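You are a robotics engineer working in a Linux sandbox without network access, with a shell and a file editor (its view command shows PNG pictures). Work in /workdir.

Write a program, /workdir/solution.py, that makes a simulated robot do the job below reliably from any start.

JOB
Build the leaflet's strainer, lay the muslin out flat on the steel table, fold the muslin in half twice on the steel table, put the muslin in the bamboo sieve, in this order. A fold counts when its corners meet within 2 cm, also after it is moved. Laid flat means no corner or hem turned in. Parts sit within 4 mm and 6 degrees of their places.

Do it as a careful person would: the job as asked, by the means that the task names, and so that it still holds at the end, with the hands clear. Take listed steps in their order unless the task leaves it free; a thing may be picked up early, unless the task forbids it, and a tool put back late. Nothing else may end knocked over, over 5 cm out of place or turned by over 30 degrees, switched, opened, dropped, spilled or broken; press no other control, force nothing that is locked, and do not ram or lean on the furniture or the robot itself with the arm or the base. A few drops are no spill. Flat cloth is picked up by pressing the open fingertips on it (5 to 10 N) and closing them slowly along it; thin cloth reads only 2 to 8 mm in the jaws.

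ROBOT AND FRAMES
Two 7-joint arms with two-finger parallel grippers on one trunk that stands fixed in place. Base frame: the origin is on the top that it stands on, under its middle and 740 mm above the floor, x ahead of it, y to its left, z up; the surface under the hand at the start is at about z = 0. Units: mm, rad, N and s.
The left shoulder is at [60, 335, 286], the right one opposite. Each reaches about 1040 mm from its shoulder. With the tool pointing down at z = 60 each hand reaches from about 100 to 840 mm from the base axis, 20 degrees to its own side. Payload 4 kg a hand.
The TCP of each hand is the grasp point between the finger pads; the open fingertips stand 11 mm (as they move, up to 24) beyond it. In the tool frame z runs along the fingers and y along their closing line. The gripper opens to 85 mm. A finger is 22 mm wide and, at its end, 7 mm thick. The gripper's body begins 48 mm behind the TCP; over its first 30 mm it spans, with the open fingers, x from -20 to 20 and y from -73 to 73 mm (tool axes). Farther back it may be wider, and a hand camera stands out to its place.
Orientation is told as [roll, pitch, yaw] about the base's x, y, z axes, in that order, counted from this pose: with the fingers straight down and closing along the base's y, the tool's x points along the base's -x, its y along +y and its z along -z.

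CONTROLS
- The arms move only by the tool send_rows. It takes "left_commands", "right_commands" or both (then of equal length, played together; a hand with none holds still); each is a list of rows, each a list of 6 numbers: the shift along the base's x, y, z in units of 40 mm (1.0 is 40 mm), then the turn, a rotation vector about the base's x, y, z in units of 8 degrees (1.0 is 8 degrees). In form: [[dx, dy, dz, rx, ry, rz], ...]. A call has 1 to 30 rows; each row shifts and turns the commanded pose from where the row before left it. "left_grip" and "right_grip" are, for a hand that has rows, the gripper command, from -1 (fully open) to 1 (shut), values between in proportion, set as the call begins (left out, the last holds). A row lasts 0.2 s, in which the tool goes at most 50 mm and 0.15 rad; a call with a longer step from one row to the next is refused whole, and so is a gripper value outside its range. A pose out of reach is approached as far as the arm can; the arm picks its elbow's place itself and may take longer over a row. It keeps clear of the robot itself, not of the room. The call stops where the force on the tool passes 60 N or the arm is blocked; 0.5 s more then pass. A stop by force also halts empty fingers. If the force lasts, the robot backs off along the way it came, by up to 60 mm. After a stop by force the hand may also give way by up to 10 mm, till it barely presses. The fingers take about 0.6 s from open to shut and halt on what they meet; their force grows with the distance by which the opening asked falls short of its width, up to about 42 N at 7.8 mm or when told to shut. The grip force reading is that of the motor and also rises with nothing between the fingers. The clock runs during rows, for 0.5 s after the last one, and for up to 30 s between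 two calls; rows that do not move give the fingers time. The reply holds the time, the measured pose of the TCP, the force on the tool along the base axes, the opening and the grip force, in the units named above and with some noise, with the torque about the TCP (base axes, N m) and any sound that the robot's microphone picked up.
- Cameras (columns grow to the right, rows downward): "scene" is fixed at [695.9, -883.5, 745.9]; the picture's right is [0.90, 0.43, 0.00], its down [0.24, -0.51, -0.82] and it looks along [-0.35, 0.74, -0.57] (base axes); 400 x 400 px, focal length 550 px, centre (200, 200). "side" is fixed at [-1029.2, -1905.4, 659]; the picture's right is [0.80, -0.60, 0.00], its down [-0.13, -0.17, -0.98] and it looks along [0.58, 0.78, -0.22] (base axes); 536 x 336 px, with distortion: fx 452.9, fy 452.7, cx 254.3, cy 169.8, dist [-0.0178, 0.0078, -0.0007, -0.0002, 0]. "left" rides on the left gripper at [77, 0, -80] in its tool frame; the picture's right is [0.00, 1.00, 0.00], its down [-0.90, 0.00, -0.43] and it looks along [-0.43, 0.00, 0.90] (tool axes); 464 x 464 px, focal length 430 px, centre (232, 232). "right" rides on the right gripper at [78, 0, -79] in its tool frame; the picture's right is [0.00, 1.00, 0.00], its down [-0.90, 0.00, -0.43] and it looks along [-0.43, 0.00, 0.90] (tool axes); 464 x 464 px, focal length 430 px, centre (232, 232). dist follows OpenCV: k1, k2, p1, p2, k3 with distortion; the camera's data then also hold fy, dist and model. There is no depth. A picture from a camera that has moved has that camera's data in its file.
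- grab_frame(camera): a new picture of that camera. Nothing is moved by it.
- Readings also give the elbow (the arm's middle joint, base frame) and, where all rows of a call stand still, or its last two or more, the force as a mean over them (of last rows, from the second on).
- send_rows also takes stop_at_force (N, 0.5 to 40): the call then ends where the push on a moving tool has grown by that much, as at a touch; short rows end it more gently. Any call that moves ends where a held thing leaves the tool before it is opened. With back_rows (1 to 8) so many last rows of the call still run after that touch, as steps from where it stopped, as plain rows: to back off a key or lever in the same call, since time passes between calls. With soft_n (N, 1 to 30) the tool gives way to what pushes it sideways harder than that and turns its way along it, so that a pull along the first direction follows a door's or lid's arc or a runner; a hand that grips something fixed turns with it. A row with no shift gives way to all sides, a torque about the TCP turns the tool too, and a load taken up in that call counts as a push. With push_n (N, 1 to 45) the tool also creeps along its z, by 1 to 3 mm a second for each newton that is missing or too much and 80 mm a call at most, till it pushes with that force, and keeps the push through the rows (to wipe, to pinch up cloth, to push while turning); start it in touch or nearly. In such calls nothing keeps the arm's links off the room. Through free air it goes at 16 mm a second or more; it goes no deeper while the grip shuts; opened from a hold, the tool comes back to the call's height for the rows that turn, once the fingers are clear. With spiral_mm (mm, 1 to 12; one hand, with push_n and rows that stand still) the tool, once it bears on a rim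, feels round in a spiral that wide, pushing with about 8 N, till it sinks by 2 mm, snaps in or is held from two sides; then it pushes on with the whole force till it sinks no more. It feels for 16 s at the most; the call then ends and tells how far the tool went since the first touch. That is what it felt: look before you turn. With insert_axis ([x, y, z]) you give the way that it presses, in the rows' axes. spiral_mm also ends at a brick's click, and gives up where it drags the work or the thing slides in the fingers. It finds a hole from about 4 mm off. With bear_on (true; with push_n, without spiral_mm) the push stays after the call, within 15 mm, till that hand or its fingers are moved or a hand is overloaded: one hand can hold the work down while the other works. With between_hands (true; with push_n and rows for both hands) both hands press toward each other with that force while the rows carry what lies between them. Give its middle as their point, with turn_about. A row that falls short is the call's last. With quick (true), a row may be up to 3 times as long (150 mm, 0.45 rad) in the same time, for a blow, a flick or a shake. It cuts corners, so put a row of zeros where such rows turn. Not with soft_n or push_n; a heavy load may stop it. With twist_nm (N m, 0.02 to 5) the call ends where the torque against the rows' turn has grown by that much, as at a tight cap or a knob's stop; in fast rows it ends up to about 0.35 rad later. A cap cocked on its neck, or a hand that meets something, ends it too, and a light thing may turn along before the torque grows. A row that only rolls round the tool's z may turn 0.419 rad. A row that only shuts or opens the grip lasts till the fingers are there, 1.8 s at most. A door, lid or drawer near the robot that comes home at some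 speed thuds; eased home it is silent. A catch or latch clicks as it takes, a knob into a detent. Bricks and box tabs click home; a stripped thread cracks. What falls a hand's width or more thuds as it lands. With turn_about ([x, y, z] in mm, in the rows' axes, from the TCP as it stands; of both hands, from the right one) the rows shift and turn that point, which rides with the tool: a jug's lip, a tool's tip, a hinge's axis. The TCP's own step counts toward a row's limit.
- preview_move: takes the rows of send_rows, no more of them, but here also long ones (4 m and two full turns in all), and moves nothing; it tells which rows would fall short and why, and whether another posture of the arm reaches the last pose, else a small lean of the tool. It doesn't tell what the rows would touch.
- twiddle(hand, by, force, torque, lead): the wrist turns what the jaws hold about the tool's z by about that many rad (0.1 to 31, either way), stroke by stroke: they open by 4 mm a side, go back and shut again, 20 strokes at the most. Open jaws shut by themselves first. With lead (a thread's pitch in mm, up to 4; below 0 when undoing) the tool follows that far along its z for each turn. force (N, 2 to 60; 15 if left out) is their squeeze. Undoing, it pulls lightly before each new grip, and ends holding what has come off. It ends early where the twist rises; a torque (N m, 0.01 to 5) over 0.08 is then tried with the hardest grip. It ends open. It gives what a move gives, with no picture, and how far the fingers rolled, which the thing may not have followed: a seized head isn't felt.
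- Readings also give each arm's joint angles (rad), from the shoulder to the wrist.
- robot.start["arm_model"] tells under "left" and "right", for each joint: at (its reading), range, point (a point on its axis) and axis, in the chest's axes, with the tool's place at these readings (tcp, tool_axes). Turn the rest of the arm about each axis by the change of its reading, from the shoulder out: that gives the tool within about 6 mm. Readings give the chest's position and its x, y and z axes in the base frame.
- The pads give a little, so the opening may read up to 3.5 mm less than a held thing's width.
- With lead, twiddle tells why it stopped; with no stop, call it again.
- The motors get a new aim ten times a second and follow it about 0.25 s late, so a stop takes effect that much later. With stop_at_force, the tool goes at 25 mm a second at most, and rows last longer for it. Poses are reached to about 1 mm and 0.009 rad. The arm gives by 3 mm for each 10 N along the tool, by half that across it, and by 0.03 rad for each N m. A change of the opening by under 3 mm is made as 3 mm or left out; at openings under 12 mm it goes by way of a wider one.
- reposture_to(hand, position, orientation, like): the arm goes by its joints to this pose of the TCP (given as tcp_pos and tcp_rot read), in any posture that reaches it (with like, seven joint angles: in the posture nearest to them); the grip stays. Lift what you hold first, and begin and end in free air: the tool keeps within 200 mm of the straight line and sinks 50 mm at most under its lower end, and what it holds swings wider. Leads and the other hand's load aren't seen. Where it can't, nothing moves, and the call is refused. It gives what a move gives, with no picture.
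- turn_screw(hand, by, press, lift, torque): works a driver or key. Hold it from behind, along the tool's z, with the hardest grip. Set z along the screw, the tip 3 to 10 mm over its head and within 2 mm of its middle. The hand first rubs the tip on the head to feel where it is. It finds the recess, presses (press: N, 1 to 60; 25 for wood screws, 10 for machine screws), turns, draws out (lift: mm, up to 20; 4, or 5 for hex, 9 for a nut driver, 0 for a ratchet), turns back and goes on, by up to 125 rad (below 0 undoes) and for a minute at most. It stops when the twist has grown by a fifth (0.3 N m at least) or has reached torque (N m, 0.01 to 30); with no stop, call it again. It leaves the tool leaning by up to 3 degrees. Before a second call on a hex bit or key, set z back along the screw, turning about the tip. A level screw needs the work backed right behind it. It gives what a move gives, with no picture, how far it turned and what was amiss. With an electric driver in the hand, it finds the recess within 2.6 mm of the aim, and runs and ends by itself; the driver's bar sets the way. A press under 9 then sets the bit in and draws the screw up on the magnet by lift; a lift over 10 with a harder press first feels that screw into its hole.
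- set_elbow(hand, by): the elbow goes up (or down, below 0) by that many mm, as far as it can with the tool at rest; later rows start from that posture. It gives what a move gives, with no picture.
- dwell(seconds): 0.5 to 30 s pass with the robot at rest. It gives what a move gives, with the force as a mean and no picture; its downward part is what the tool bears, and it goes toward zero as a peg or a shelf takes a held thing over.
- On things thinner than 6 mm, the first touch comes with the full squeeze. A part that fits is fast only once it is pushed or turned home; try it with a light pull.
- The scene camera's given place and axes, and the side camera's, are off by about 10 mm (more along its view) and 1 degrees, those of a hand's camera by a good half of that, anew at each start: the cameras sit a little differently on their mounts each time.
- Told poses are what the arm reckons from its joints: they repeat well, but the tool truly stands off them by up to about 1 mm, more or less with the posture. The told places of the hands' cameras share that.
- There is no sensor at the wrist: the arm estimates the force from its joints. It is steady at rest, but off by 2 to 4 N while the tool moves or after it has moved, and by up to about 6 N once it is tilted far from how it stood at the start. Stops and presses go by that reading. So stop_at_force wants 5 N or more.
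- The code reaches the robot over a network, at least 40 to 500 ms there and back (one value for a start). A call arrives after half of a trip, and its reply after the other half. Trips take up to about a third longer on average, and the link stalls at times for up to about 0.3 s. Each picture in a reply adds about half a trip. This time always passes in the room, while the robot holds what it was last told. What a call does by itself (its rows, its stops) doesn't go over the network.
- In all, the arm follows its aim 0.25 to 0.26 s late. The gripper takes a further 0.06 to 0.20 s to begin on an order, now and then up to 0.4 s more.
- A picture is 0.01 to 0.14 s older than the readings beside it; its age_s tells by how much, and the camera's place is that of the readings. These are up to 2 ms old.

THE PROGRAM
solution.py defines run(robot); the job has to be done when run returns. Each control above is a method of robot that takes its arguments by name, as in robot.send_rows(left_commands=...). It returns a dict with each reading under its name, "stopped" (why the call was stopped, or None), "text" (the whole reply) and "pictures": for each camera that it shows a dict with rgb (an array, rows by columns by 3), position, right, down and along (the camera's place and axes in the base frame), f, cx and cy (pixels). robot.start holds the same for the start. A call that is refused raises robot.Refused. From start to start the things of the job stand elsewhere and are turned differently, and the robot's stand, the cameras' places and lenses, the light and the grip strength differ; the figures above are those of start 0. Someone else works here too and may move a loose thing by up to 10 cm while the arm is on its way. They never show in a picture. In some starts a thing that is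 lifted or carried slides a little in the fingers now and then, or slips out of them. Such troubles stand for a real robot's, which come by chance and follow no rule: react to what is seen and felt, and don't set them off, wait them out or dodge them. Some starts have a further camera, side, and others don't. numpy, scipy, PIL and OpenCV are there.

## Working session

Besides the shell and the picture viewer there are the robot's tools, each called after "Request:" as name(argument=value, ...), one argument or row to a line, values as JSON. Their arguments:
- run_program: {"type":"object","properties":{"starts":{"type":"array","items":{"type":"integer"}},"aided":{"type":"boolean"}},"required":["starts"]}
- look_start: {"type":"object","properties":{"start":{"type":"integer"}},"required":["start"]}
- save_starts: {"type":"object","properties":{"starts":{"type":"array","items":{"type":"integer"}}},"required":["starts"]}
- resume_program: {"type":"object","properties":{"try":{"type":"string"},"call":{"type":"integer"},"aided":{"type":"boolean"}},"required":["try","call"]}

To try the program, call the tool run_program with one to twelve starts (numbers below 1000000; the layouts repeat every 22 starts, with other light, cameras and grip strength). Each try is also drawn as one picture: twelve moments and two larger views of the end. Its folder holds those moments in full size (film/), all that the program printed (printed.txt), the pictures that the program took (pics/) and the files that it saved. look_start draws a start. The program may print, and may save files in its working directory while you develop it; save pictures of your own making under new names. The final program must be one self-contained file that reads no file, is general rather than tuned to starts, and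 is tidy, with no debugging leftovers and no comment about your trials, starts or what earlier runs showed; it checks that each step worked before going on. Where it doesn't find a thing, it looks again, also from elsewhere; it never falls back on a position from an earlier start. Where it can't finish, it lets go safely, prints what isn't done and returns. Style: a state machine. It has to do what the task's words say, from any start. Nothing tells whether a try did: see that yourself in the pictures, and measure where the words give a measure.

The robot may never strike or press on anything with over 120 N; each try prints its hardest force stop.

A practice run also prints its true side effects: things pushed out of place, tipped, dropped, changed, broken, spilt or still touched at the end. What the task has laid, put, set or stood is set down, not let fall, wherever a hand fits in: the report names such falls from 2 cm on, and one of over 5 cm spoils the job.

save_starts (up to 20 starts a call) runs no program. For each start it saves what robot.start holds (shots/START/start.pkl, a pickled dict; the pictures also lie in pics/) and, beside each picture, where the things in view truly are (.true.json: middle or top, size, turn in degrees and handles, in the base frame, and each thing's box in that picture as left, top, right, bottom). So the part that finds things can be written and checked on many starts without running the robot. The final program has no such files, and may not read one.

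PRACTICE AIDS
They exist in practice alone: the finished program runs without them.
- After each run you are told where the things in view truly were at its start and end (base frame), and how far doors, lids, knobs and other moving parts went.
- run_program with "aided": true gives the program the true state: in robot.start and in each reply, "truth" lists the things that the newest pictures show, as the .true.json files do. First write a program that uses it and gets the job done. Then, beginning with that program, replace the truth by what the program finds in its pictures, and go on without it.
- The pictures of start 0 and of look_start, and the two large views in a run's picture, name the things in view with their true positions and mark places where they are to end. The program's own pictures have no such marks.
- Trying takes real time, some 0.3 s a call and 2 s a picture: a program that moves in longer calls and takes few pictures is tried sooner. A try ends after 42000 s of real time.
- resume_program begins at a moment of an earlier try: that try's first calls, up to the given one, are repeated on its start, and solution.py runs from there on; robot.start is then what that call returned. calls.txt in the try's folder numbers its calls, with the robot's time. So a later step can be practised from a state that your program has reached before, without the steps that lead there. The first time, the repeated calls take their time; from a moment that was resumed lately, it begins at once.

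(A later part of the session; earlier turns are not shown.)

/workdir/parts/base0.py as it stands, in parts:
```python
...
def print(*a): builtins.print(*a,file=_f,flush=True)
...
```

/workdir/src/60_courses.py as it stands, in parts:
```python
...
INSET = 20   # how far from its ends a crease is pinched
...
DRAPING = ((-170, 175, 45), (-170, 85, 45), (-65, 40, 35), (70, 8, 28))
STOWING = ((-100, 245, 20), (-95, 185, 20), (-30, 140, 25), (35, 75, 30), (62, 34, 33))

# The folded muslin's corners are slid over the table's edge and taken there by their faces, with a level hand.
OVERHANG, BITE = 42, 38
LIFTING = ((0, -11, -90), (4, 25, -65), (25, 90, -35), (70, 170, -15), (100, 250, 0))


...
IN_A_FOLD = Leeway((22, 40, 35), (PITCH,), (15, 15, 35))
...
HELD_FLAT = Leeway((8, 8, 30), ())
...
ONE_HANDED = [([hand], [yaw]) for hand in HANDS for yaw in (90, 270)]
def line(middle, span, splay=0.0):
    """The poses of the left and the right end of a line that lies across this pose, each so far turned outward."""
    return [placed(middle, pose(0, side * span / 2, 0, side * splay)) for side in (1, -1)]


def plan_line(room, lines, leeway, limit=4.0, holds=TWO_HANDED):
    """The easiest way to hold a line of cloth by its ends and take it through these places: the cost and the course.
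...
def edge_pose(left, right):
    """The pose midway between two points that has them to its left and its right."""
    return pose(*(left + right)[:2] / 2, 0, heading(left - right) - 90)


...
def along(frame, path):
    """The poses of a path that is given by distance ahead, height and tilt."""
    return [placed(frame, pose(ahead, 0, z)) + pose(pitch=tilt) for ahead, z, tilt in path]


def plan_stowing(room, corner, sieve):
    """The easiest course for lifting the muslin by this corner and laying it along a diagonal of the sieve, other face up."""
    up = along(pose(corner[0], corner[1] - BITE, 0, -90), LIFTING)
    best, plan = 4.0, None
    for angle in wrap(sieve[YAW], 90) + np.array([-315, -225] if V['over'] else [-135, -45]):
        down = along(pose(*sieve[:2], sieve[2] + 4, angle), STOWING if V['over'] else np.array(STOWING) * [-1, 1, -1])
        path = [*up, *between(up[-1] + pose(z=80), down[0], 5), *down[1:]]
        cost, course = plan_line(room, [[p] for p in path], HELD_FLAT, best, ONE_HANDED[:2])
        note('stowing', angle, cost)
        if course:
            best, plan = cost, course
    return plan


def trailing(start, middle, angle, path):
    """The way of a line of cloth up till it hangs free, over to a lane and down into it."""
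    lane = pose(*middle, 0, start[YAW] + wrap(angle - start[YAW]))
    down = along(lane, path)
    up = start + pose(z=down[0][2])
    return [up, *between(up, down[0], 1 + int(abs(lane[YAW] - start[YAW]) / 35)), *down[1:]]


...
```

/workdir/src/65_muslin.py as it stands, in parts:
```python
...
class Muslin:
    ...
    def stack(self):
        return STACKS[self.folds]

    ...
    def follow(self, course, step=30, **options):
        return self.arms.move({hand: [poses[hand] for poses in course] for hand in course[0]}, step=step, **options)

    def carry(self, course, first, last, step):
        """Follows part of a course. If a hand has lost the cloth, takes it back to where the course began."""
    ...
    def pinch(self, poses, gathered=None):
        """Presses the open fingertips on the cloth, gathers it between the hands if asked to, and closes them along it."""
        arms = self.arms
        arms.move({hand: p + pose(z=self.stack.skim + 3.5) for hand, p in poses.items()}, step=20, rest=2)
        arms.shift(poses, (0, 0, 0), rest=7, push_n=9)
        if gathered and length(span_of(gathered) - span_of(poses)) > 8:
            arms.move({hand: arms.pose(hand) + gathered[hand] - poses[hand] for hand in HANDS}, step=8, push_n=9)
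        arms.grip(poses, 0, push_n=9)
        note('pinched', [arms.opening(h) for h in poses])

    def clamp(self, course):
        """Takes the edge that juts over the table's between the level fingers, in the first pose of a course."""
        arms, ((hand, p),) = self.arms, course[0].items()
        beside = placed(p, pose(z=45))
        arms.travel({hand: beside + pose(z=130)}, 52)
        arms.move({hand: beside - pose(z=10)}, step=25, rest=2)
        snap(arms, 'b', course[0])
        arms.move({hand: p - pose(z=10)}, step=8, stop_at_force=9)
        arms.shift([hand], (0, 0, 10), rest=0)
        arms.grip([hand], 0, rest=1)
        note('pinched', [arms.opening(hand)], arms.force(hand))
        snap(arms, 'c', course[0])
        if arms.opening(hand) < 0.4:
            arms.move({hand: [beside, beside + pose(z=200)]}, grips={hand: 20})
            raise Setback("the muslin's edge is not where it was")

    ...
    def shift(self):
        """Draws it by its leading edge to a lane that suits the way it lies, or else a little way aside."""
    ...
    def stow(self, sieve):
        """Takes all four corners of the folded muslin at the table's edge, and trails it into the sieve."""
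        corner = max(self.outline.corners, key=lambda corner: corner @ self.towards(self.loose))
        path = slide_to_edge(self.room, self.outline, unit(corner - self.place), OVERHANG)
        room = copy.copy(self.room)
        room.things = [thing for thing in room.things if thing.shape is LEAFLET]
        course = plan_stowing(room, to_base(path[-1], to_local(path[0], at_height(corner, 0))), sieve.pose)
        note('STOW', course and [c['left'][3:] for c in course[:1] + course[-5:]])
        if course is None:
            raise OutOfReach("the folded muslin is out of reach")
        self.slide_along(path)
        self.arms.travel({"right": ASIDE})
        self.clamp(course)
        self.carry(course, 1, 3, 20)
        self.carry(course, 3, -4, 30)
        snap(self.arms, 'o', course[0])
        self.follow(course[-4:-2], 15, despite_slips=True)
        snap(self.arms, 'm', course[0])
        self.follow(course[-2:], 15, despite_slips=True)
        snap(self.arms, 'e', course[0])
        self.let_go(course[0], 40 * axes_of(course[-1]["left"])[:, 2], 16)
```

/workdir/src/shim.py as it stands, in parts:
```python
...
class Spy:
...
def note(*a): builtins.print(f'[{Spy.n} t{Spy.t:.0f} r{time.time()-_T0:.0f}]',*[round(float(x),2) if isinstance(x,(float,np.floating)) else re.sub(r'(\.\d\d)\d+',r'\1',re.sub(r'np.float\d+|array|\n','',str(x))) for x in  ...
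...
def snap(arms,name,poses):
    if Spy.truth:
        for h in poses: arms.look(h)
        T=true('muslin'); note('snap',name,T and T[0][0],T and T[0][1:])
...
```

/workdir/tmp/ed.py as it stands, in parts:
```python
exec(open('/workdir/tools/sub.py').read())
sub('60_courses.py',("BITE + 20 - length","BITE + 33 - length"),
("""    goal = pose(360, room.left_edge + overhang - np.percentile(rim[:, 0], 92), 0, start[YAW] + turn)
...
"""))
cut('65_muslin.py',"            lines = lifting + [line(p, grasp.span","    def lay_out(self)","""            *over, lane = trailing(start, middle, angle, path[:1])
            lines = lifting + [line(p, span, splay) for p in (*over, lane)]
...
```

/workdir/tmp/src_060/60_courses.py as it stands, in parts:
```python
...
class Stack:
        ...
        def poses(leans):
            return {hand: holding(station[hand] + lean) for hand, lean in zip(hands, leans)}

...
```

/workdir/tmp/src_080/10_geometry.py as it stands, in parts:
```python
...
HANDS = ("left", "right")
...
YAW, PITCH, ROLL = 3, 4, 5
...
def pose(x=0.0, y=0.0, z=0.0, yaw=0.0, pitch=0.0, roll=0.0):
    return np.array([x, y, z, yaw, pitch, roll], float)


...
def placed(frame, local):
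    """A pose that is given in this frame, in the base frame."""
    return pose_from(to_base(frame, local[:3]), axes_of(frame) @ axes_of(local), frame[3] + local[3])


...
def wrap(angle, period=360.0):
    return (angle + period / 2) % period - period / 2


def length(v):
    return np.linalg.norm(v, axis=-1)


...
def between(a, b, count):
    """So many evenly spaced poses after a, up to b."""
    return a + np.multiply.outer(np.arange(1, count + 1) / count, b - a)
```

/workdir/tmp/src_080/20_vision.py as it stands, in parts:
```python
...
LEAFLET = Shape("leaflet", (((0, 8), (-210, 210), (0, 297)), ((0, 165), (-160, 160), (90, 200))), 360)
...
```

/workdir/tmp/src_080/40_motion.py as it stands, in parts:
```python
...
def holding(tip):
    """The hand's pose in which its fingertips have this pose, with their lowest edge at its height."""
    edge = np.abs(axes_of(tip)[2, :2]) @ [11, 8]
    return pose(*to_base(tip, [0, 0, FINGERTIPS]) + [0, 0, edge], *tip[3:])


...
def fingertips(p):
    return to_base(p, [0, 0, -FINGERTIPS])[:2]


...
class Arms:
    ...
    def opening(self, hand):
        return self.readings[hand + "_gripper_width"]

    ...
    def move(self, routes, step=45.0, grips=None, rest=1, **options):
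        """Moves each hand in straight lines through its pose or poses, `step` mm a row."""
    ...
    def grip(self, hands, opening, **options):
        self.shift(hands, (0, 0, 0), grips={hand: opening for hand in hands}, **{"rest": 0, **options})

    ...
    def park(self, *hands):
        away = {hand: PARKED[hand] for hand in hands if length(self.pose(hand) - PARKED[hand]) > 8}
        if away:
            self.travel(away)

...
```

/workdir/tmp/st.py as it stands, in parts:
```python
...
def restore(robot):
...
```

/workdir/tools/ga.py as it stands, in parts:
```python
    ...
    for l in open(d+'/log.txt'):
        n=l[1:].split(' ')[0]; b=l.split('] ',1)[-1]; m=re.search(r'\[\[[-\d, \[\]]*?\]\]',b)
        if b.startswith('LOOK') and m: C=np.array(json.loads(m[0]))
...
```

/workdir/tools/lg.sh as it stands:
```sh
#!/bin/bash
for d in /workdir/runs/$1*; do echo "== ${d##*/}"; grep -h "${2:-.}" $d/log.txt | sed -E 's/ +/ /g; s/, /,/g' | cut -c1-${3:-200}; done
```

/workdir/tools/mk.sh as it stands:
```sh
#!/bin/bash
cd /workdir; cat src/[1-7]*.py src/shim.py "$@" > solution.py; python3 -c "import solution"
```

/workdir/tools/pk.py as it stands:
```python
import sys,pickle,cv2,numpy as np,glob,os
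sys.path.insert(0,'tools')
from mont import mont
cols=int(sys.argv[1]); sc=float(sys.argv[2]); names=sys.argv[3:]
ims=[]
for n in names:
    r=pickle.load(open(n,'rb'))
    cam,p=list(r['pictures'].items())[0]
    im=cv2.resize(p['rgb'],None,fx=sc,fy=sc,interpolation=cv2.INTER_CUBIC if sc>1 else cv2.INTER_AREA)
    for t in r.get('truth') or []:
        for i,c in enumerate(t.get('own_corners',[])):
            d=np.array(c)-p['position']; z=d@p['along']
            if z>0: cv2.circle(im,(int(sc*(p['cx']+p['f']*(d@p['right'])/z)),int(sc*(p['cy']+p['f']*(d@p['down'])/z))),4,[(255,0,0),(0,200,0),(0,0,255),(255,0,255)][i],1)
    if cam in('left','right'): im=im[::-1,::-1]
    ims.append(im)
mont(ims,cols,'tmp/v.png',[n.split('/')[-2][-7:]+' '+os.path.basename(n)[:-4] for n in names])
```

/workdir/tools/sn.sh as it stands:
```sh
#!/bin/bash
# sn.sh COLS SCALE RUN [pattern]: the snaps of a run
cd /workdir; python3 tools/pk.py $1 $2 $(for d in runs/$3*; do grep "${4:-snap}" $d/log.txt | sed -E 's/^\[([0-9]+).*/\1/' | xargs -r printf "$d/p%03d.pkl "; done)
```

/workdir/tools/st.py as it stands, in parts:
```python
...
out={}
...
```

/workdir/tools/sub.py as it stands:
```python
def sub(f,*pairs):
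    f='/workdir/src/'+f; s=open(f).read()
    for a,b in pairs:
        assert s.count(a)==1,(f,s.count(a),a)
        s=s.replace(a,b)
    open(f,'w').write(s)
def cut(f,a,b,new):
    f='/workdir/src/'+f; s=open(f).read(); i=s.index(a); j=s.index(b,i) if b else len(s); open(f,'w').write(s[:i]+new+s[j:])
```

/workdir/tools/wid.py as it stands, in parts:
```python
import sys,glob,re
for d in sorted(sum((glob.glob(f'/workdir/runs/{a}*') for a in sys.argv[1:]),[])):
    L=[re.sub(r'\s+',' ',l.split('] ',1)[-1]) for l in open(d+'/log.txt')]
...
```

```bash
cd /workdir; tools/lg.sh 083 'STATE\|LOOK\|STOW\|stowing\|END\|snap\|pinched\|!' 250; tools/sn.sh 3 0.7 083 'snap\|END'
```

```text
== 083_start137
[3 t543 r4] LOOK 2 0.23 [157.7 158.1 157.8 141.9] [4.2 3.7 2.3 1.5] [432.6 313.2] [([[508,382,4],[510,385,8],[510,384,9],[510,377,3]],24.0,0.25,[1,5,5,6,9,9])]
[3 t543 r4] stowing -134.5 1.14
[3 t543 r4] stowing -44.5 0.24
[3 t543 r4] STOW [([180.,0.,90.]),([225.5,0. ,38. ]),([225.5,0. ,32. ]),([225.5,0. ,31. ]),([225.5,0. ,36. ]),([225.5,0. ,33. ])]
[14 t570 r61] snap b [[362,480,-13],[361,484,-11],[361,485,-7],[367,477,-13]] (24.0,0.25,[4,5,6,8,9,12])
[17 t575 r73] pinched [2.9] [-2.8 -2.3 9.1]
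[18 t575 r74] snap c [[361,483,0],[360,486,0],[360,488,1],[367,480,-1]] (24.0,0.25,[2,3,5,7,9,11])
[22 t586 r165] snap o [[396,-375,362],[395,-375,364],[395,-375,365],[400,-373,360]] (365.0,0.09,[1,2,3,5,7,7])
[24 t589 r185] snap m [[349,-328,258],[347,-328,260],[347,-328,261],[352,-325,255]] (261.0,0.11,[1,3,4,5,8,8])
[26 t592 r210] snap e [[283,-263,152],[282,-264,154],[282,-264,155],[287,-261,149]] (155.0,0.21,[1,2,3,5,8,8])
[32 t605 r234] END 1.0 0.0 [([[263,-246,91],[260,-246,94],[259,-248,96],[267,-242,91]],110.0,0.24,[3,4,6,7,9,11])]
```

View /workdir/tmp/v.png

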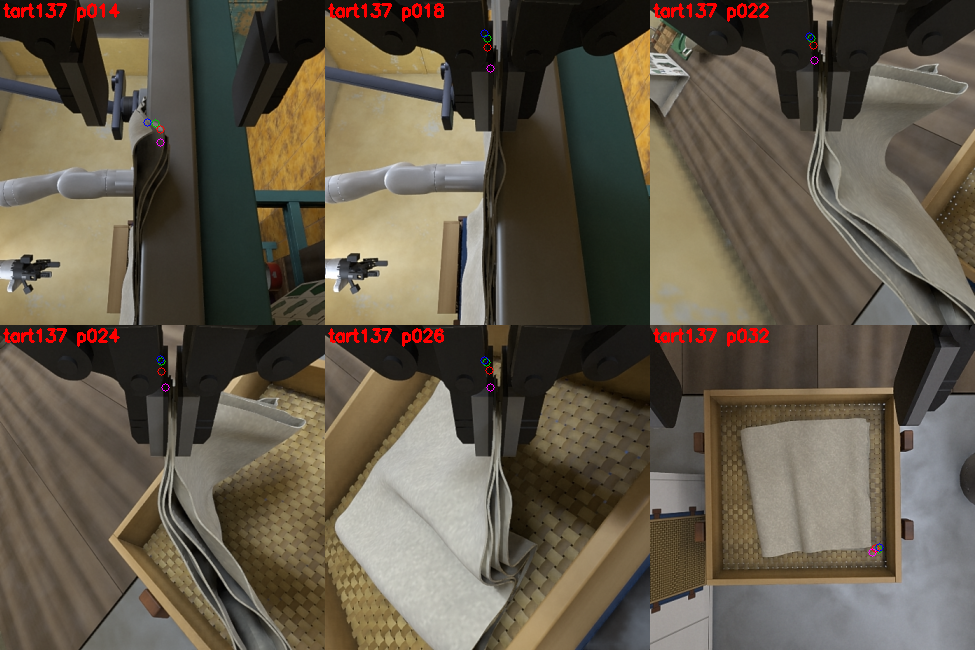

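```bash
cd /workdir; python3 - <<'E'
exec(open('/workdir/tools/sub.py').read())
sub('60_courses.py',("STOWING = ((-100, 245, 20), (-95, 185, 20), (-30, 140, 25), (35, 75, 30), (62, 34, 33))\n",""),
("LIFTING = ((0, -11, -90), (4, 25, -65), (25, 90, -35), (70, 170, -15), (100, 250, 0))\n",
"""# The fingertips' way up from there, and their way down along a diagonal of the sieve, going backwards.
LIFTING = ((0, -11, -90), (4, 25, -65), (25, 90, -35), (70, 170, -15), (100, 250, 0))
STOWING = ((104, 245, -20), (99, 185, -20), (34, 140, -25), (-31, 75, -30), (-58, 34, -33))
"""))
cut('60_courses.py',"def plan_stowing(","def trailing(",'''def plan_stowing(room, corner, sieve):
    """The course for lifting the muslin by this corner and laying it along a diagonal of the sieve."""
    up = along(pose(corner[0], corner[1] - BITE, 0, -90), LIFTING)
    down = along(pose(*sieve[:2], sieve[2] + 4, wrap(sieve[YAW], 90) - 45), STOWING)
    room = copy.copy(room)
    room.things = [thing for thing in room.things if thing.shape is LEAFLET]
    path = [*up, *between(up[-1] + pose(z=80), down[0], 4), *down[1:]]
    return plan_line(room, [[p] for p in path], HELD_FLAT, holds=ONE_HANDED[:2])[1]


''')
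sub('65_muslin.py',("""        room = copy.copy(self.room)
        room.things = [thing for thing in room.things if thing.shape is LEAFLET]
        course = plan_stowing(room,""","        course = plan_stowing(self.room,"),("z=130)}, 52)","z=130)}, 60)"))
E
for s in 142 144 146 149 153; do grep -h 'FOLD 1\|pinched\|snap p' runs/079_start$s/log.txt | grep -A2 'FOLD 1' | sed -E 's/ +/ /g' | cut -c1-260; done; python3 tools/pk.py 5 0.7 runs/079_start142/p314.pkl runs/079_start144/p262.pkl runs/079_start146/p209.pkl runs/079_start149/p212.pkl runs/079_start147/p234.pkl
```

```text
[306 t692 r2100] FOLD 1 0.51 ([([180.6, -6. , 0. ]), ([360.6, -18. , 0. ])], [([186., -12., -22.]), ([360., -18., 34.])], (([[435.8, 258.4], [281.5, 256.9]]), ([400., 323.]), 270))
[313 t713 r2199] pinched [4.5, 8.1]
[314 t713 r2202] snap p [[438, 131, 16], [440, 144, 1], [446, 388, 3], [436, 389, 2]] [10, 20, 244, 245, 257, 258]
[254 t565 r1586] FOLD 1 1.16 ([([ 2.2, 12. , 0. ]), ([362.2, -24. , 0. ])], [([ 6., 6., 34.]), ([360., -24., 22.])], (([[441.4, 258. ], [280.1, 251.8]]), ([440., 323.]), 270))
[261 t589 r1672] pinched [8.7, 4.3]
[262 t589 r1674] snap p [[439, 392, 1], [446, 125, 1], [424, 123, 17], [420, 393, 2]] [19, 27, 267, 269, 270, 270]
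[201 t430 r1171] FOLD 1 1.27 ([([ 2.8, 12. , 0. ]), ([362.8, -24. , 0. ])], [([ 6., 18., 28.]), ([360., -24., 34.])], (([[437.1, 265.2], [282.8, 257.6]]), ([440., 326.]), 270))
[208 t453 r1259] pinched [8.3, 3.6]
[209 t453 r1261] snap p [[429, 396, 8], [435, 131, 3], [436, 124, 5], [437, 388, 1]] [7, 13, 257, 264, 265, 272]
[204 t422 r1168] FOLD 1 0.37 ([([179.7, -6. , 0. ]), ([359.7, -18. , 0. ])], [([174., -12., -28.]), ([360., -24., 34.])], (([[438.7, 256.8], [281.9, 257.6]]), ([440., 323.]), 270))
[211 t441 r1278] pinched [8.7, 3.5]
[212 t441 r1281] snap p [[437, 388, 14], [426, 126, 2], [432, 116, 7], [443, 386, 7]] [9, 13, 261, 263, 270, 272]
[191 t413 r1149] FOLD 1 0.35 ([([178.1, -6. , 0. ]), ([358.1, -18. , 0. ])], [([180., -12., -22.]), ([360., -18., 34.])], (([[437.4, 252.3], [280. , 257.5]]), ([400., 323.]), 270))
[198 t434 r1250] pinched [6.0, 3.2]
[199 t434 r1252] snap p [[434, 379, 20], [436, 128, 4], [425, 119, 9], [441, 377, 11]] [12, 15, 249, 252, 259, 260]
```

View /workdir/tmp/v.png

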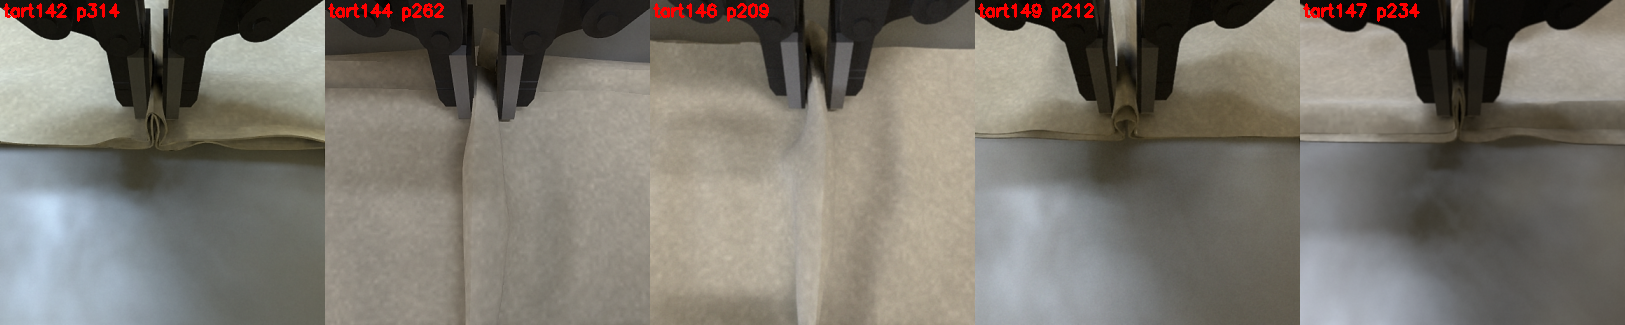

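```bash
cd /workdir; python3 tools/st.py 079_start149:212 079_start146:209; cat > tmp/r.py <<'E'
ORDER='ABCDE'
def run(robot):
  try:
    job=restore(Spy(robot)); M=job.muslin; M.folds=1; arms=M.arms
    ends=np.array([[438.7, 256.8], [281.9, 257.6]] if abs(wrap(arms.pose('left')[3]))>90 else [[437.1, 265.2], [282.8, 257.6]])
    start,span=edge_pose(*ends),length(ends[0]-ends[1])-2*INSET
    lines=[line(start,span)]+[line(p,span-2) for p in (start+pose(z=40),*trailing(start,np.array([440,M.room.left_edge-125]),270,DRAPING))]
    course=plan_line(M.room,lines,IN_A_FOLD)[1]; note(course[0],arms.pose('left'),arms.pose('right')); h=['left']; P={'left':course[0]['left']}
    arms.last_yaw={k:p[3] for k,p in course[0].items()}
    for v in ORDER:
        if v=='A': arms.move({'left':[arms.pose('left')+pose(yaw=a) for a in (12,-12,0)]},push_n=9)
        if v=='B': arms.grip(h,18,push_n=9); arms.grip(h,0,push_n=9)
        if v=='C': arms.grip(h,55,push_n=9); snap(arms,'o',h); arms.grip(h,0,push_n=9)
        if v in 'DE':
            arms.grip(h,50,push_n=9); arms.shift(h,(0,0,8)); snap(arms,'o',h); M.pinch({'left':P['left']+pose(y=3 if v=='D' else -3)})
        note('TRY',v,arms.opening('left'),arms.pose('left')); snap(arms,v,h)
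        if arms.opening('left')<5.7: break
    M.carry(course,1,3,20); M.carry(course,3,-3,30); snap(arms,'h',h); M.follow(course[-3:],17); snap(arms,'d',h)
  except Exception as e: note(traceback.format_exc()); print('EXC',e)
E
tools/mk.sh tmp/st.py tmp/r.py
```

```text
(no output)
```

Request:
resume_program(
  try="079_start149",
  call=212,
  aided=true,
)

```text
start 149: the program ran to its end; ended at 475 s after 21 calls; force stops 0; side effects: muslin is still touched; picture: runs/084_start149/film.png
truly, at the start (base frame, mm): sieve batten middle [459.0, 315.0, 13.0], turned -89.0 degrees; sieve batten middle [530.0, 196.0, 13.0], turned 91.0 degrees; bamboo sieve middle [251.0, 209.0, 21.0], turned -94.0 degrees; muslin middle [312.0, -73.0, 16.0], its own corners [[433.0, -80.0, 6.0], [370.0, -15.0, 1.0], [218.0, -80.0, 1.0], [323.0, -198.0, 1.0]], 25% lying open; steel table top [320.0, -4.0, 0.0], turned 90.0 degrees; bamboo sieve top [251.0, 209.0, 4.0], turned 86.0 degrees; strainer leaflet middle [594.0, -169.0, 133.0], turned -86.0 degrees; blue syrup pan middle [340.0, -320.0, 38.0], turned 0.0 degrees; light switch rocker middle [734.0, 200.0, 453.0], turned to 7.0 degrees (shut -7.0, open 7.0)
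truly, at the end (base frame, mm): sieve batten middle [340.0, -266.0, 79.0], turned 0.0 degrees; sieve batten middle [340.0, -376.0, 79.0], turned -180.0 degrees; bamboo sieve middle [339.0, -319.0, 104.0], turned -90.0 degrees; muslin middle [444.0, 310.0, 6.0], its own corners [[525.0, 368.0, 15.0], [517.0, 380.0, 8.0], [511.0, 393.0, 6.0], [529.0, 369.0, 8.0]], 25% lying open; steel table top [320.0, -4.0, 0.0], turned 90.0 degrees; bamboo sieve top [339.0, -319.0, 87.0], turned -180.0 degrees; tiffin leaflet middle [459.0, 208.0, -327.0], turned -90.0 degrees; strainer leaflet middle [594.0, -169.0, 133.0], turned -86.0 degrees
truly, parts that move: light switch rocker turns from -7 (shut) to 7 (open) degrees: 7 at the start, 7 to 7 on the way, 7 at the end
```

```bash
cd /workdir; tools/lg.sh 084 . 250; tools/sn.sh 5 0.7 084 'snap\|END'
```

```text
== 084_start149
[0 t0 r947] {'left': ([421.2,256.9,25. ,179.7,-6. ,0. ]),'right': ([294.5,257.5,26.2,359.7,-18. ,0. ])} [421.7 256.5 26.6 179.7 -5.6 0. ] [301.2 259.7 25.8 359.5 -18.4 0.4]
[1 t445 r986] TRY A 8.7 [421.9 256.1 26.6 179.5 -5.7 -0.2]
[2 t445 r988] snap A [[437,386,14],[426,126,2],[433,117,7],[444,384,7]] (27.0,0.43,[10,12,259,261,267,269])
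[4 t448 r1016] TRY B 8.7 [421.6 256.4 26.9 179.8 -5.8 -0.2]
[5 t448 r1017] snap B [[437,388,14],[424,125,2],[431,115,7],[443,386,7]] (27.0,0.43,[9,13,262,264,271,273])
[7 t450 r1030] snap o [[417,406,14],[413,117,2],[419,107,7],[423,405,7]] (24.0,0.45,[9,13,288,289,298,299])
[8 t452 r1050] TRY C 8.7 [422.3 256.3 26.5 179.8 -5.5 -0.2]
[9 t452 r1052] snap C [[439,385,14],[425,125,2],[431,115,7],[444,383,7]] (26.0,0.43,[9,13,259,261,268,270])
[12 t454 r1074] snap o [[419,404,14],[419,120,2],[424,110,7],[426,403,7]] (25.0,0.45,[10,12,283,284,293,294])
[15 t464 r1161] pinched [3.2]
[15 t464 r1161] TRY D 3.2 [421.9 260.2 26.6 179.6 -5.5 0.1]
[16 t464 r1163] snap D [[443,378,14],[432,131,2],[438,122,7],[449,376,7]] (27.0,0.41,[9,12,246,248,254,256])
[19 t470 r1219] snap h [[517,512,64],[505,494,54],[498,490,34],[519,499,59]] (201.0,0.07,[14,16,22,24,34,42])
[21 t475 r1279] snap d [[525,368,15],[517,380,8],[511,393,6],[529,369,8]] (34.0,0.25,[8,14,16,16,30,30])
```

View /workdir/tmp/v.png

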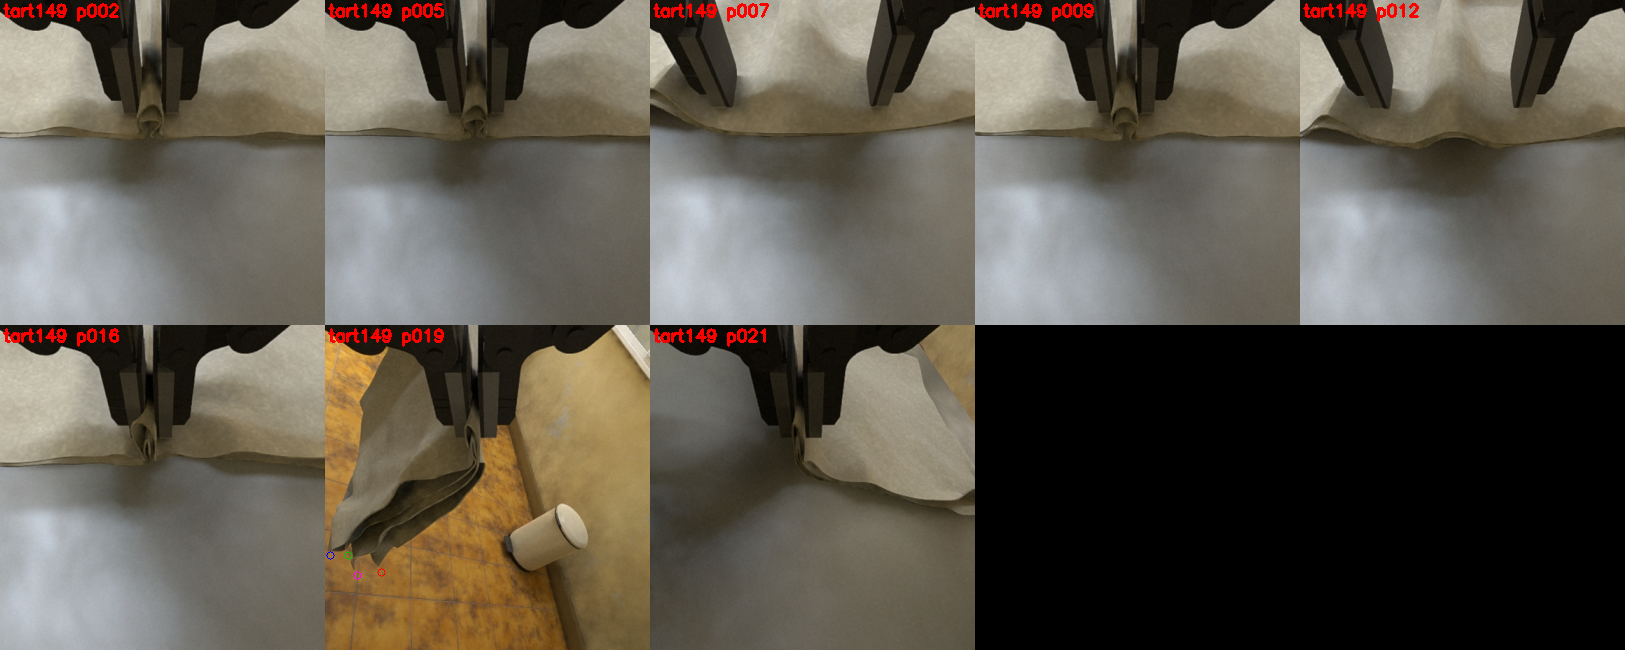

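```bash
cd /workdir; cat > tools/fe.py <<'E'
# fe.py RUN...: fold errors in the lane frame (u along crease = +x, v away from the crease); top minus bottom
import sys,glob,re,json,numpy as np
np.set_printoptions(precision=0,suppress=True,linewidth=200)
f=lambda a:str(np.round(a).astype(int).tolist()).replace(' ','')
rows={0:[],1:[]}
for d in sorted(sum((glob.glob(f'/workdir/runs/{a}*') for a in sys.argv[1:]),[])):
    on=None; C0=None
    for l in open(d+'/log.txt'):
        b=l.split('] ',1)[-1]; m=re.search(r'\[\[[-\d, \[\]]*?\]\]',b); C=m and np.array(json.loads(m[0]),float)
        if b.startswith('LOOK') and C is not None:
            if on is not None and C0 is not None:
                k,E=on; u=(E[0]-E[1])/np.linalg.norm(E[0]-E[1]); v=np.array([-u[1],u[0]])
                L=(C0[:,:2]-E.mean(0))@np.array([u,v]).T; top=L[:,1]>0; X=np.c_[L[:,0],abs(L[:,1])]
                if top.sum()==2:
                    T=np.flatnonzero(top); T=T[np.argsort(L[T,0])] if k==0 else T[np.argsort(C0[T,2])]
                    B=[min((j for j in range(4) if not top[j] and (j-t)%2),key=lambda j:abs(L[j,0]-L[t,0])) for t in T]
                    ex=X[T]-X[B]; got=(C[T]-C[B])[:,:2]; rows[k].append((f'{d[-12:]} g{g} exp {f(ex)} got {f(got)} diff {f(got-ex)} z {f(C0[T,2])}{f(C0[B,2])}>{f(C[T,2])}{f(C[B,2])}',ex,got))
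            on=None; C0=C
        elif b.startswith('FOLD') and 'None' not in b: on=int(b[5]),np.array([float(x) for x in re.findall(r'-?\d+\.?\d*',b[b.rindex('([['):])[:4]]).reshape(2,2)
        elif b.startswith('pinched'): g=b[9:b.index(']')].replace(' ','')
        elif b.startswith('SETBACK'): on=None
for k in rows:
    print('fold',k+1)
    for r in rows[k]: print(r[0])
    if rows[k]: print('median exp',f(np.median([r[1] for r in rows[k]],axis=0)),'diff',f(np.median([r[2]-r[1] for r in rows[k]],axis=0)))
E
python3 tools/fe.py 073 078 079
```

```text
fold 1
073_start131 g1.9,1.9 exp [[6,-2],[-6,-3]] got [[-6,-5],[-45,-2]] diff [[-12,-3],[-39,1]] z [14,7][1,2]>[11,5][1,1]
073_start134 g2.2,1.9 exp [[-9,1],[-1,13]] got [[-6,-6],[-29,3]] diff [[3,-7],[-28,-10]] z [2,3][4,16]>[2,2][6,8]
073_start136 g2.0,2.0 exp [[-7,-6],[-2,-1]] got [[1,-4],[-4,-5]] diff [[8,2],[-2,-4]] z [4,1][4,5]>[8,1][5,2]
073_start137 g1.6,1.6 exp [[0,2],[-2,2]] got [[-85,19],[-5,-14]] diff [[-85,17],[-3,-16]] z [2,1][1,7]>[3,2][1,1]
073_start138 g2.1,8.7 exp [[-8,1],[-12,9]] got [[-70,-41],[-12,-27]] diff [[-62,-42],[0,-36]] z [4,1][1,7]>[4,1][1,2]
073_start139 g2.4,1.9 exp [[-6,4],[12,-1]] got [[-33,-27],[-32,6]] diff [[-27,-31],[-44,7]] z [1,1][18,1]>[1,1][1,1]
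073_start140 g1.6,1.6 exp [[-11,-9],[-14,-2]] got [[-48,-17],[4,-12]] diff [[-37,-8],[18,-10]] z [3,1][1,2]>[1,2][1,1]
079_start142 g2.0,3.9 exp [[-2,-25],[-20,-8]] got [[-1,-10],[13,-4]] diff [[1,15],[33,4]] z [1,15][2,9]>[2,17][3,1]
079_start144 g1.9,3.7 exp [[-3,7],[8,-6]] got [[-1,-21],[2,-21]] diff [[2,-28],[-6,-15]] z [1,14][16,15]>[2,17][1,1]
079_start146 g1.4,2.2 exp [[0,-3],[-3,-6]] got [[-7,-6],[-7,-1]] diff [[-7,-3],[-4,5]] z [7,1][4,1]>[8,3][1,5]
079_start147 g1.9,1.6 exp [[4,9],[16,8]] got [[1,-2],[12,2]] diff [[-3,-11],[-4,-6]] z [1,2][1,9]>[8,1][1,1]
079_start148 g1.9,3.5 exp [[-3,-4],[-9,-5]] got [[-6,-5],[-11,-3]] diff [[-3,-1],[-2,2]] z [1,1][1,3]>[6,5][10,4]
079_start149 g2.0,5.5 exp [[-5,-12],[-11,-9]] got [[-2,-6],[-10,-6]] diff [[3,6],[1,3]] z [10,1][1,1]>[14,2][7,7]
079_start150 g1.5,2.0 exp [[-8,-23],[-8,0]] got [[-7,-27],[-11,2]] diff [[1,-4],[-3,2]] z [6,1][10,13]>[7,3][3,6]
079_start151 g1.9,1.9 exp [[-10,-7],[-3,-14]] got [[-5,-2],[-8,-7]] diff [[5,5],[-5,7]] z [3,1][1,6]>[3,6][1,7]
079_start153 g6.4,2.0 exp [[8,-3],[3,5]] got [[-2,-8],[-8,11]] diff [[-10,-5],[-11,6]] z [17,4][1,1]>[20,4][11,9]
median exp [[-4,-3],[-3,-2]] diff [[-3,-3],[-3,1]]
fold 2
073_start131 g2.3,4.9 exp [[42,-15],[3,-4]] got [[-20,40],[-36,23]] diff [[-62,55],[-39,27]] z [1,5][1,5]>[4,2][4,10]
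073_start134 g8.9,3.7 exp [[-5,8],[-2,-2]] got [[-121,21],[-39,-63]] diff [[-116,13],[-37,-61]] z [1,6][7,1]>[1,5][1,1]
073_start136 g8.8,3.2 exp [[-3,-1],[-6,5]] got [[-84,6],[-15,5]] diff [[-81,7],[-9,0]] z [4,8][2,3]>[5,3][4,2]
073_start137 g7.6,3.6 exp [[-72,-45],[10,11]] got [[5,58],[-76,29]] diff [[77,103],[-86,18]] z [1,2][1,2]>[8,1][5,12]
073_start138 g2.1,7.6 exp [[-52,-27],[-4,29]] got [[-46,-67],[-61,22]] diff [[6,-40],[-57,-7]] z [1,4][2,1]>[2,3][2,10]
073_start139 g2.9,2.9 exp [[-24,23],[-4,-1]] got [[-25,-45],[-40,-11]] diff [[-1,-68],[-36,-10]] z [1,1][1,1]>[1,1][1,12]
073_start140 g2.4,1.9 exp [[-8,17],[-60,-14]] got [[-42,25],[-22,-38]] diff [[-34,8],[38,-24]] z [1,1][2,1]>[5,1][10,3]
078_start137 g3.6,3.1 exp [[6,-4],[9,9]] got [[2,3],[0,7]] diff [[-4,7],[-9,-2]] z [5,6][1,2]>[8,9][4,3]
079_start142 g4.5,8.1 exp [[-3,2],[3,14]] got [[-22,4],[-12,4]] diff [[-19,2],[-15,-10]] z [2,4][17,1]>[6,8][1,4]
079_start144 g8.7,4.3 exp [[1,2],[4,1]] got [[3,-1],[-1,0]] diff [[2,-3],[-5,-1]] z [1,2][1,17]>[8,11][10,1]
079_start146 g8.3,3.6 exp [[2,-12],[-2,2]] got [[16,-21],[-6,-3]] diff [[14,-9],[-4,-5]] z [1,8][5,3]>[5,15][2,5]
079_start147 g3.5,3.2 exp [[3,9],[-1,-4]] got [[1,4],[-3,0]] diff [[-2,-5],[-2,4]] z [1,8][1,1]>[7,13][4,5]
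079_start148 g3.2,5.1 exp [[10,8],[12,-9]] got [[-3,7],[5,-3]] diff [[-13,-1],[-7,6]] z [6,10][5,4]>[15,14][1,3]
079_start149 g8.7,3.5 exp [[-1,-8],[0,2]] got [[11,-16],[-1,-3]] diff [[12,-8],[-1,-5]] z [7,14][7,2]>[11,17][4,7]
079_start150 g4.0,3.5 exp [[6,-8],[-22,10]] got [[-10,2],[-43,17]] diff [[-16,10],[-21,7]] z [2,7][6,3]>[9,10][6,3]
079_start151 g3.7,3.7 exp [[4,-5],[9,8]] got [[5,-7],[2,4]] diff [[1,-2],[-7,-4]] z [1,2][7,6]>[6,9][4,1]
079_start153 g6.0,3.2 exp [[4,-8],[-15,3]] got [[9,-9],[-3,-4]] diff [[5,-1],[12,-7]] z [11,20][9,4]>[18,26][1,2]
median exp [[1,-4],[-1,2]] diff [[-2,-1],[-9,-4]]
```

```bash
cd /workdir; python3 - <<'E'
exec(open('/workdir/tools/sub.py').read())
sub('65_muslin.py',("""        arms.move({hand: p + pose(z=self.stack.skim + 3.5) for hand, p in poses.items()}, step=20, rest=2)
        arms.shift(poses, (0, 0, 0), rest=7, push_n=9)
""","""        arms.move({hand: placed(p, pose(z=self.stack.skim + 3.5)) for hand, p in poses.items()}, step=20, rest=2)
        note('off', [fingertips(arms.pose(h)) - fingertips(p) for h, p in poses.items()])
        arms.shift(poses, (0, 0, 0), rest=7, push_n=9)
        note('off', [fingertips(arms.pose(h)) - fingertips(p) for h, p in poses.items()])
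"""),("note('pinched', [arms.opening(h) for h in poses])","note('pinched', [arms.opening(h) for h in poses], [fingertips(arms.pose(h)) - fingertips(p) for h, p in poses.items()])"))
s=open('tmp/r.py').read(); i=s.index("    for v in ORDER"); j=s.index("    M.carry(course,1")
open('tmp/r.py','w').write(s[:i]+'''    arms.grip(HANDS,50,push_n=9); arms.shift(HANDS,(0,0,30)); arms.grip(HANDS,64); snap(arms,'o',h)
    M.pinch({k:p+pose(y=-2) for k,p in course[0].items()}); snap(arms,'p',HANDS)
'''+s[j:])
E
tools/mk.sh tmp/st.py tmp/r.py
```

```text
(no output)
```

Request:
resume_program(
  try="079_start149",
  call=212,
  aided=true,
)

```text
start 149: the program ran to its end; ended at 465 s after 14 calls; force stops 0; side effects: muslin is still touched; picture: runs/085_start149/film.png
truly, at the start (base frame, mm): sieve batten middle [459.0, 315.0, 13.0], turned -89.0 degrees; sieve batten middle [530.0, 196.0, 13.0], turned 91.0 degrees; bamboo sieve middle [251.0, 209.0, 21.0], turned -94.0 degrees; muslin middle [312.0, -73.0, 16.0], its own corners [[433.0, -80.0, 6.0], [370.0, -15.0, 1.0], [218.0, -80.0, 1.0], [323.0, -198.0, 1.0]], 25% lying open; steel table top [320.0, -4.0, 0.0], turned 90.0 degrees; bamboo sieve top [251.0, 209.0, 4.0], turned 86.0 degrees; strainer leaflet middle [594.0, -169.0, 133.0], turned -86.0 degrees; blue syrup pan middle [340.0, -320.0, 38.0], turned 0.0 degrees; light switch rocker middle [734.0, 200.0, 453.0], turned to 7.0 degrees (shut -7.0, open 7.0)
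truly, at the end (base frame, mm): sieve batten middle [340.0, -266.0, 79.0], turned 0.0 degrees; sieve batten middle [340.0, -376.0, 79.0], turned -180.0 degrees; bamboo sieve middle [339.0, -319.0, 104.0], turned -90.0 degrees; muslin middle [432.0, 314.0, 9.0], its own corners [[506.0, 381.0, 18.0], [516.0, 372.0, 9.0], [467.0, 414.0, 3.0], [464.0, 409.0, 16.0]], 25% lying open; steel table top [320.0, -4.0, 0.0], turned 90.0 degrees; bamboo sieve top [339.0, -319.0, 87.0], turned -180.0 degrees; tiffin leaflet middle [459.0, 208.0, -327.0], turned -90.0 degrees; strainer leaflet middle [594.0, -169.0, 133.0], turned -86.0 degrees
truly, parts that move: light switch rocker turns from -7 (shut) to 7 (open) degrees: 7 at the start, 7 to 7 on the way, 7 at the end
```

```bash
cd /workdir; tools/lg.sh 085 . 250; tools/sn.sh 5 0.7 085 'snap\|END'
```

```text
== 085_start149
[0 t0 r3] {'left': ([421.2,256.9,25. ,179.7,-6. ,0. ]),'right': ([294.5,257.5,26.2,359.7,-18. ,0. ])} [421.8 256.7 26.9 179.7 -5.6 0. ] [301.1 259.8 25.8 359.5 -18.4 0.4]
[4 t447 r39] snap o [[434,408,14],[426,105,2],[433,95,7],[440,407,7]] (15.0,0.49,[9,13,302,303,312,313])
[5 t448 r40] off [([0.9,0.2]),([-3.2,-0. ])]
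[6 t451 r50] off [([-0.3,-0.4]),([3.1,0.9])]
[7 t453 r73] pinched [8.1,4.3] [([ 1.6,-0.4]),([3.8,2.7])]
[9 t453 r77] snap p [[438,381,13],[426,132,2],[431,121,7],[444,379,7]] (30.0,0.41,[9,13,248,250,258,260])
[12 t459 r126] snap h [[498,514,53],[497,499,61],[455,492,22],[447,505,24]] (205.0,0.07,[15,17,57,58,59,62])
[14 t465 r188] snap d [[506,381,18],[516,372,9],[467,414,3],[464,409,16]] (40.0,0.25,[14,16,51,53,64,65])
```

View /workdir/tmp/v.png

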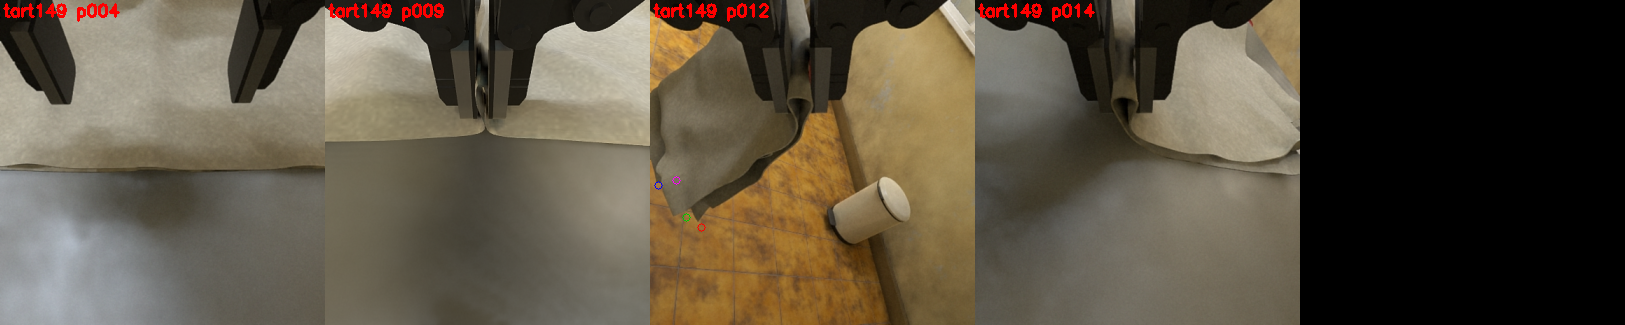

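```bash
cd /workdir; sed -i 's/arms.shift(HANDS,(0,0,30)); arms.grip(HANDS,64);/arms.shift(HANDS,(0,0,20));/; s/pose(y=-2)/pose(y=-5)/' tmp/r.py; tools/mk.sh tmp/st.py tmp/r.py
```

```text
(no output)
```

Request:
resume_program(
  try="079_start149",
  call=212,
  aided=true,
)

```text
start 149: the program ran to its end; ended at 462 s after 13 calls; force stops 0; side effects: muslin is still touched; picture: runs/086_start149/film.png
truly, at the start (base frame, mm): sieve batten middle [459.0, 315.0, 13.0], turned -89.0 degrees; sieve batten middle [530.0, 196.0, 13.0], turned 91.0 degrees; bamboo sieve middle [251.0, 209.0, 21.0], turned -94.0 degrees; muslin middle [312.0, -73.0, 16.0], its own corners [[433.0, -80.0, 6.0], [370.0, -15.0, 1.0], [218.0, -80.0, 1.0], [323.0, -198.0, 1.0]], 25% lying open; steel table top [320.0, -4.0, 0.0], turned 90.0 degrees; bamboo sieve top [251.0, 209.0, 4.0], turned 86.0 degrees; strainer leaflet middle [594.0, -169.0, 133.0], turned -86.0 degrees; blue syrup pan middle [340.0, -320.0, 38.0], turned 0.0 degrees; light switch rocker middle [734.0, 200.0, 453.0], turned to 7.0 degrees (shut -7.0, open 7.0)
truly, at the end (base frame, mm): sieve batten middle [340.0, -266.0, 79.0], turned 0.0 degrees; sieve batten middle [340.0, -376.0, 79.0], turned -180.0 degrees; bamboo sieve middle [339.0, -319.0, 104.0], turned -90.0 degrees; muslin middle [424.0, 321.0, 9.0], its own corners [[498.0, 386.0, 23.0], [513.0, 378.0, 13.0], [416.0, 426.0, 4.0], [411.0, 420.0, 14.0]], 25% lying open; steel table top [320.0, -4.0, 0.0], turned 90.0 degrees; bamboo sieve top [339.0, -319.0, 87.0], turned -180.0 degrees; tiffin leaflet middle [459.0, 208.0, -327.0], turned -90.0 degrees; strainer leaflet middle [594.0, -169.0, 133.0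], turned -86.0 degrees
truly, parts that move: light switch rocker turns from -7 (shut) to 7 (open) degrees: 7 at the start, 7 to 7 on the way, 7 at the end
```

```bash
cd /workdir; tools/lg.sh 086 . 250; tools/sn.sh 5 0.6 086 'snap\|END'
```

```text
== 086_start149
[0 t0 r3] {'left': ([421.2,256.9,25. ,179.7,-6. ,0. ]),'right': ([294.5,257.5,26.2,359.7,-18. ,0. ])} [421.8 256.7 26.9 179.7 -5.6 0. ] [301.1 259.8 25.8 359.5 -18.4 0.4]
[3 t445 r34] snap o [[434,408,14],[427,105,2],[433,95,7],[440,407,7]] (15.0,0.49,[9,13,302,303,312,313])
[4 t446 r35] off [([ 0.9,-0.1]),([-2.6,-0.1])]
[5 t449 r44] off [([ 0.2,-0.5]),([2.2,1.2])]
[6 t451 r59] pinched [8.4,4.1] [([ 1.6,-0. ]),([3.9,2.1])]
[8 t451 r62] snap p [[436,389,13],[427,123,2],[433,113,7],[441,387,7]] (26.0,0.43,[8,13,264,266,274,276])
[11 t457 r115] snap h [[491,508,45],[486,498,52],[415,476,9],[427,498,15]] (204.0,0.09,[13,26,70,71,86,90])
[13 t462 r160] snap d [[498,386,23],[513,378,13],[416,426,4],[411,420,14]] (36.0,0.25,[13,20,93,94,109,110])
```

View /workdir/tmp/v.png

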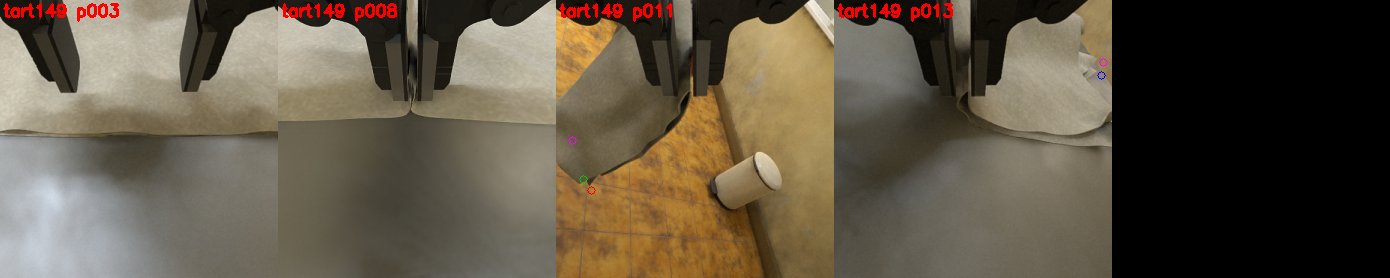

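```bash
cd /workdir; cp tmp/r.py tmp/r_repinch.py; cat > tmp/r.py <<'E'
def run(robot):
  try:
    job=restore(Spy(robot)); M=job.muslin; M.folds=1; arms=M.arms; arms.last_yaw={'left':180,'right':360}; h=['left']
    arms.grip(HANDS,50,push_n=9); arms.shift(HANDS,(0,0,60)); arms.park('right'); out={}
    places=[(x,y) for x in (420,370,325) for y in (131,193,315,377)]
    for k,(x,y) in enumerate(places+[(420,256),(420,256),(420,256)]):
        w=OPEN[k%len(OPEN)]; p=holding(pose(x,y+k//4*3,0,180))
        arms.move({'left':p+pose(z=30)},grips={'left':w+6}); arms.grip(h,w); o=arms.opening('left'); M.pinch({'left':p}); out.setdefault(w,[]).append(arms.opening('left'))
        arms.grip(h,w-2,push_n=9); arms.shift(h,(0,0,30)); note('RES',o,out)
  except Exception as e: note(traceback.format_exc()); print('EXC',e)
OPEN=(54,)
E
tools/mk.sh tmp/st.py tmp/r.py
```

```text
(no output)
```

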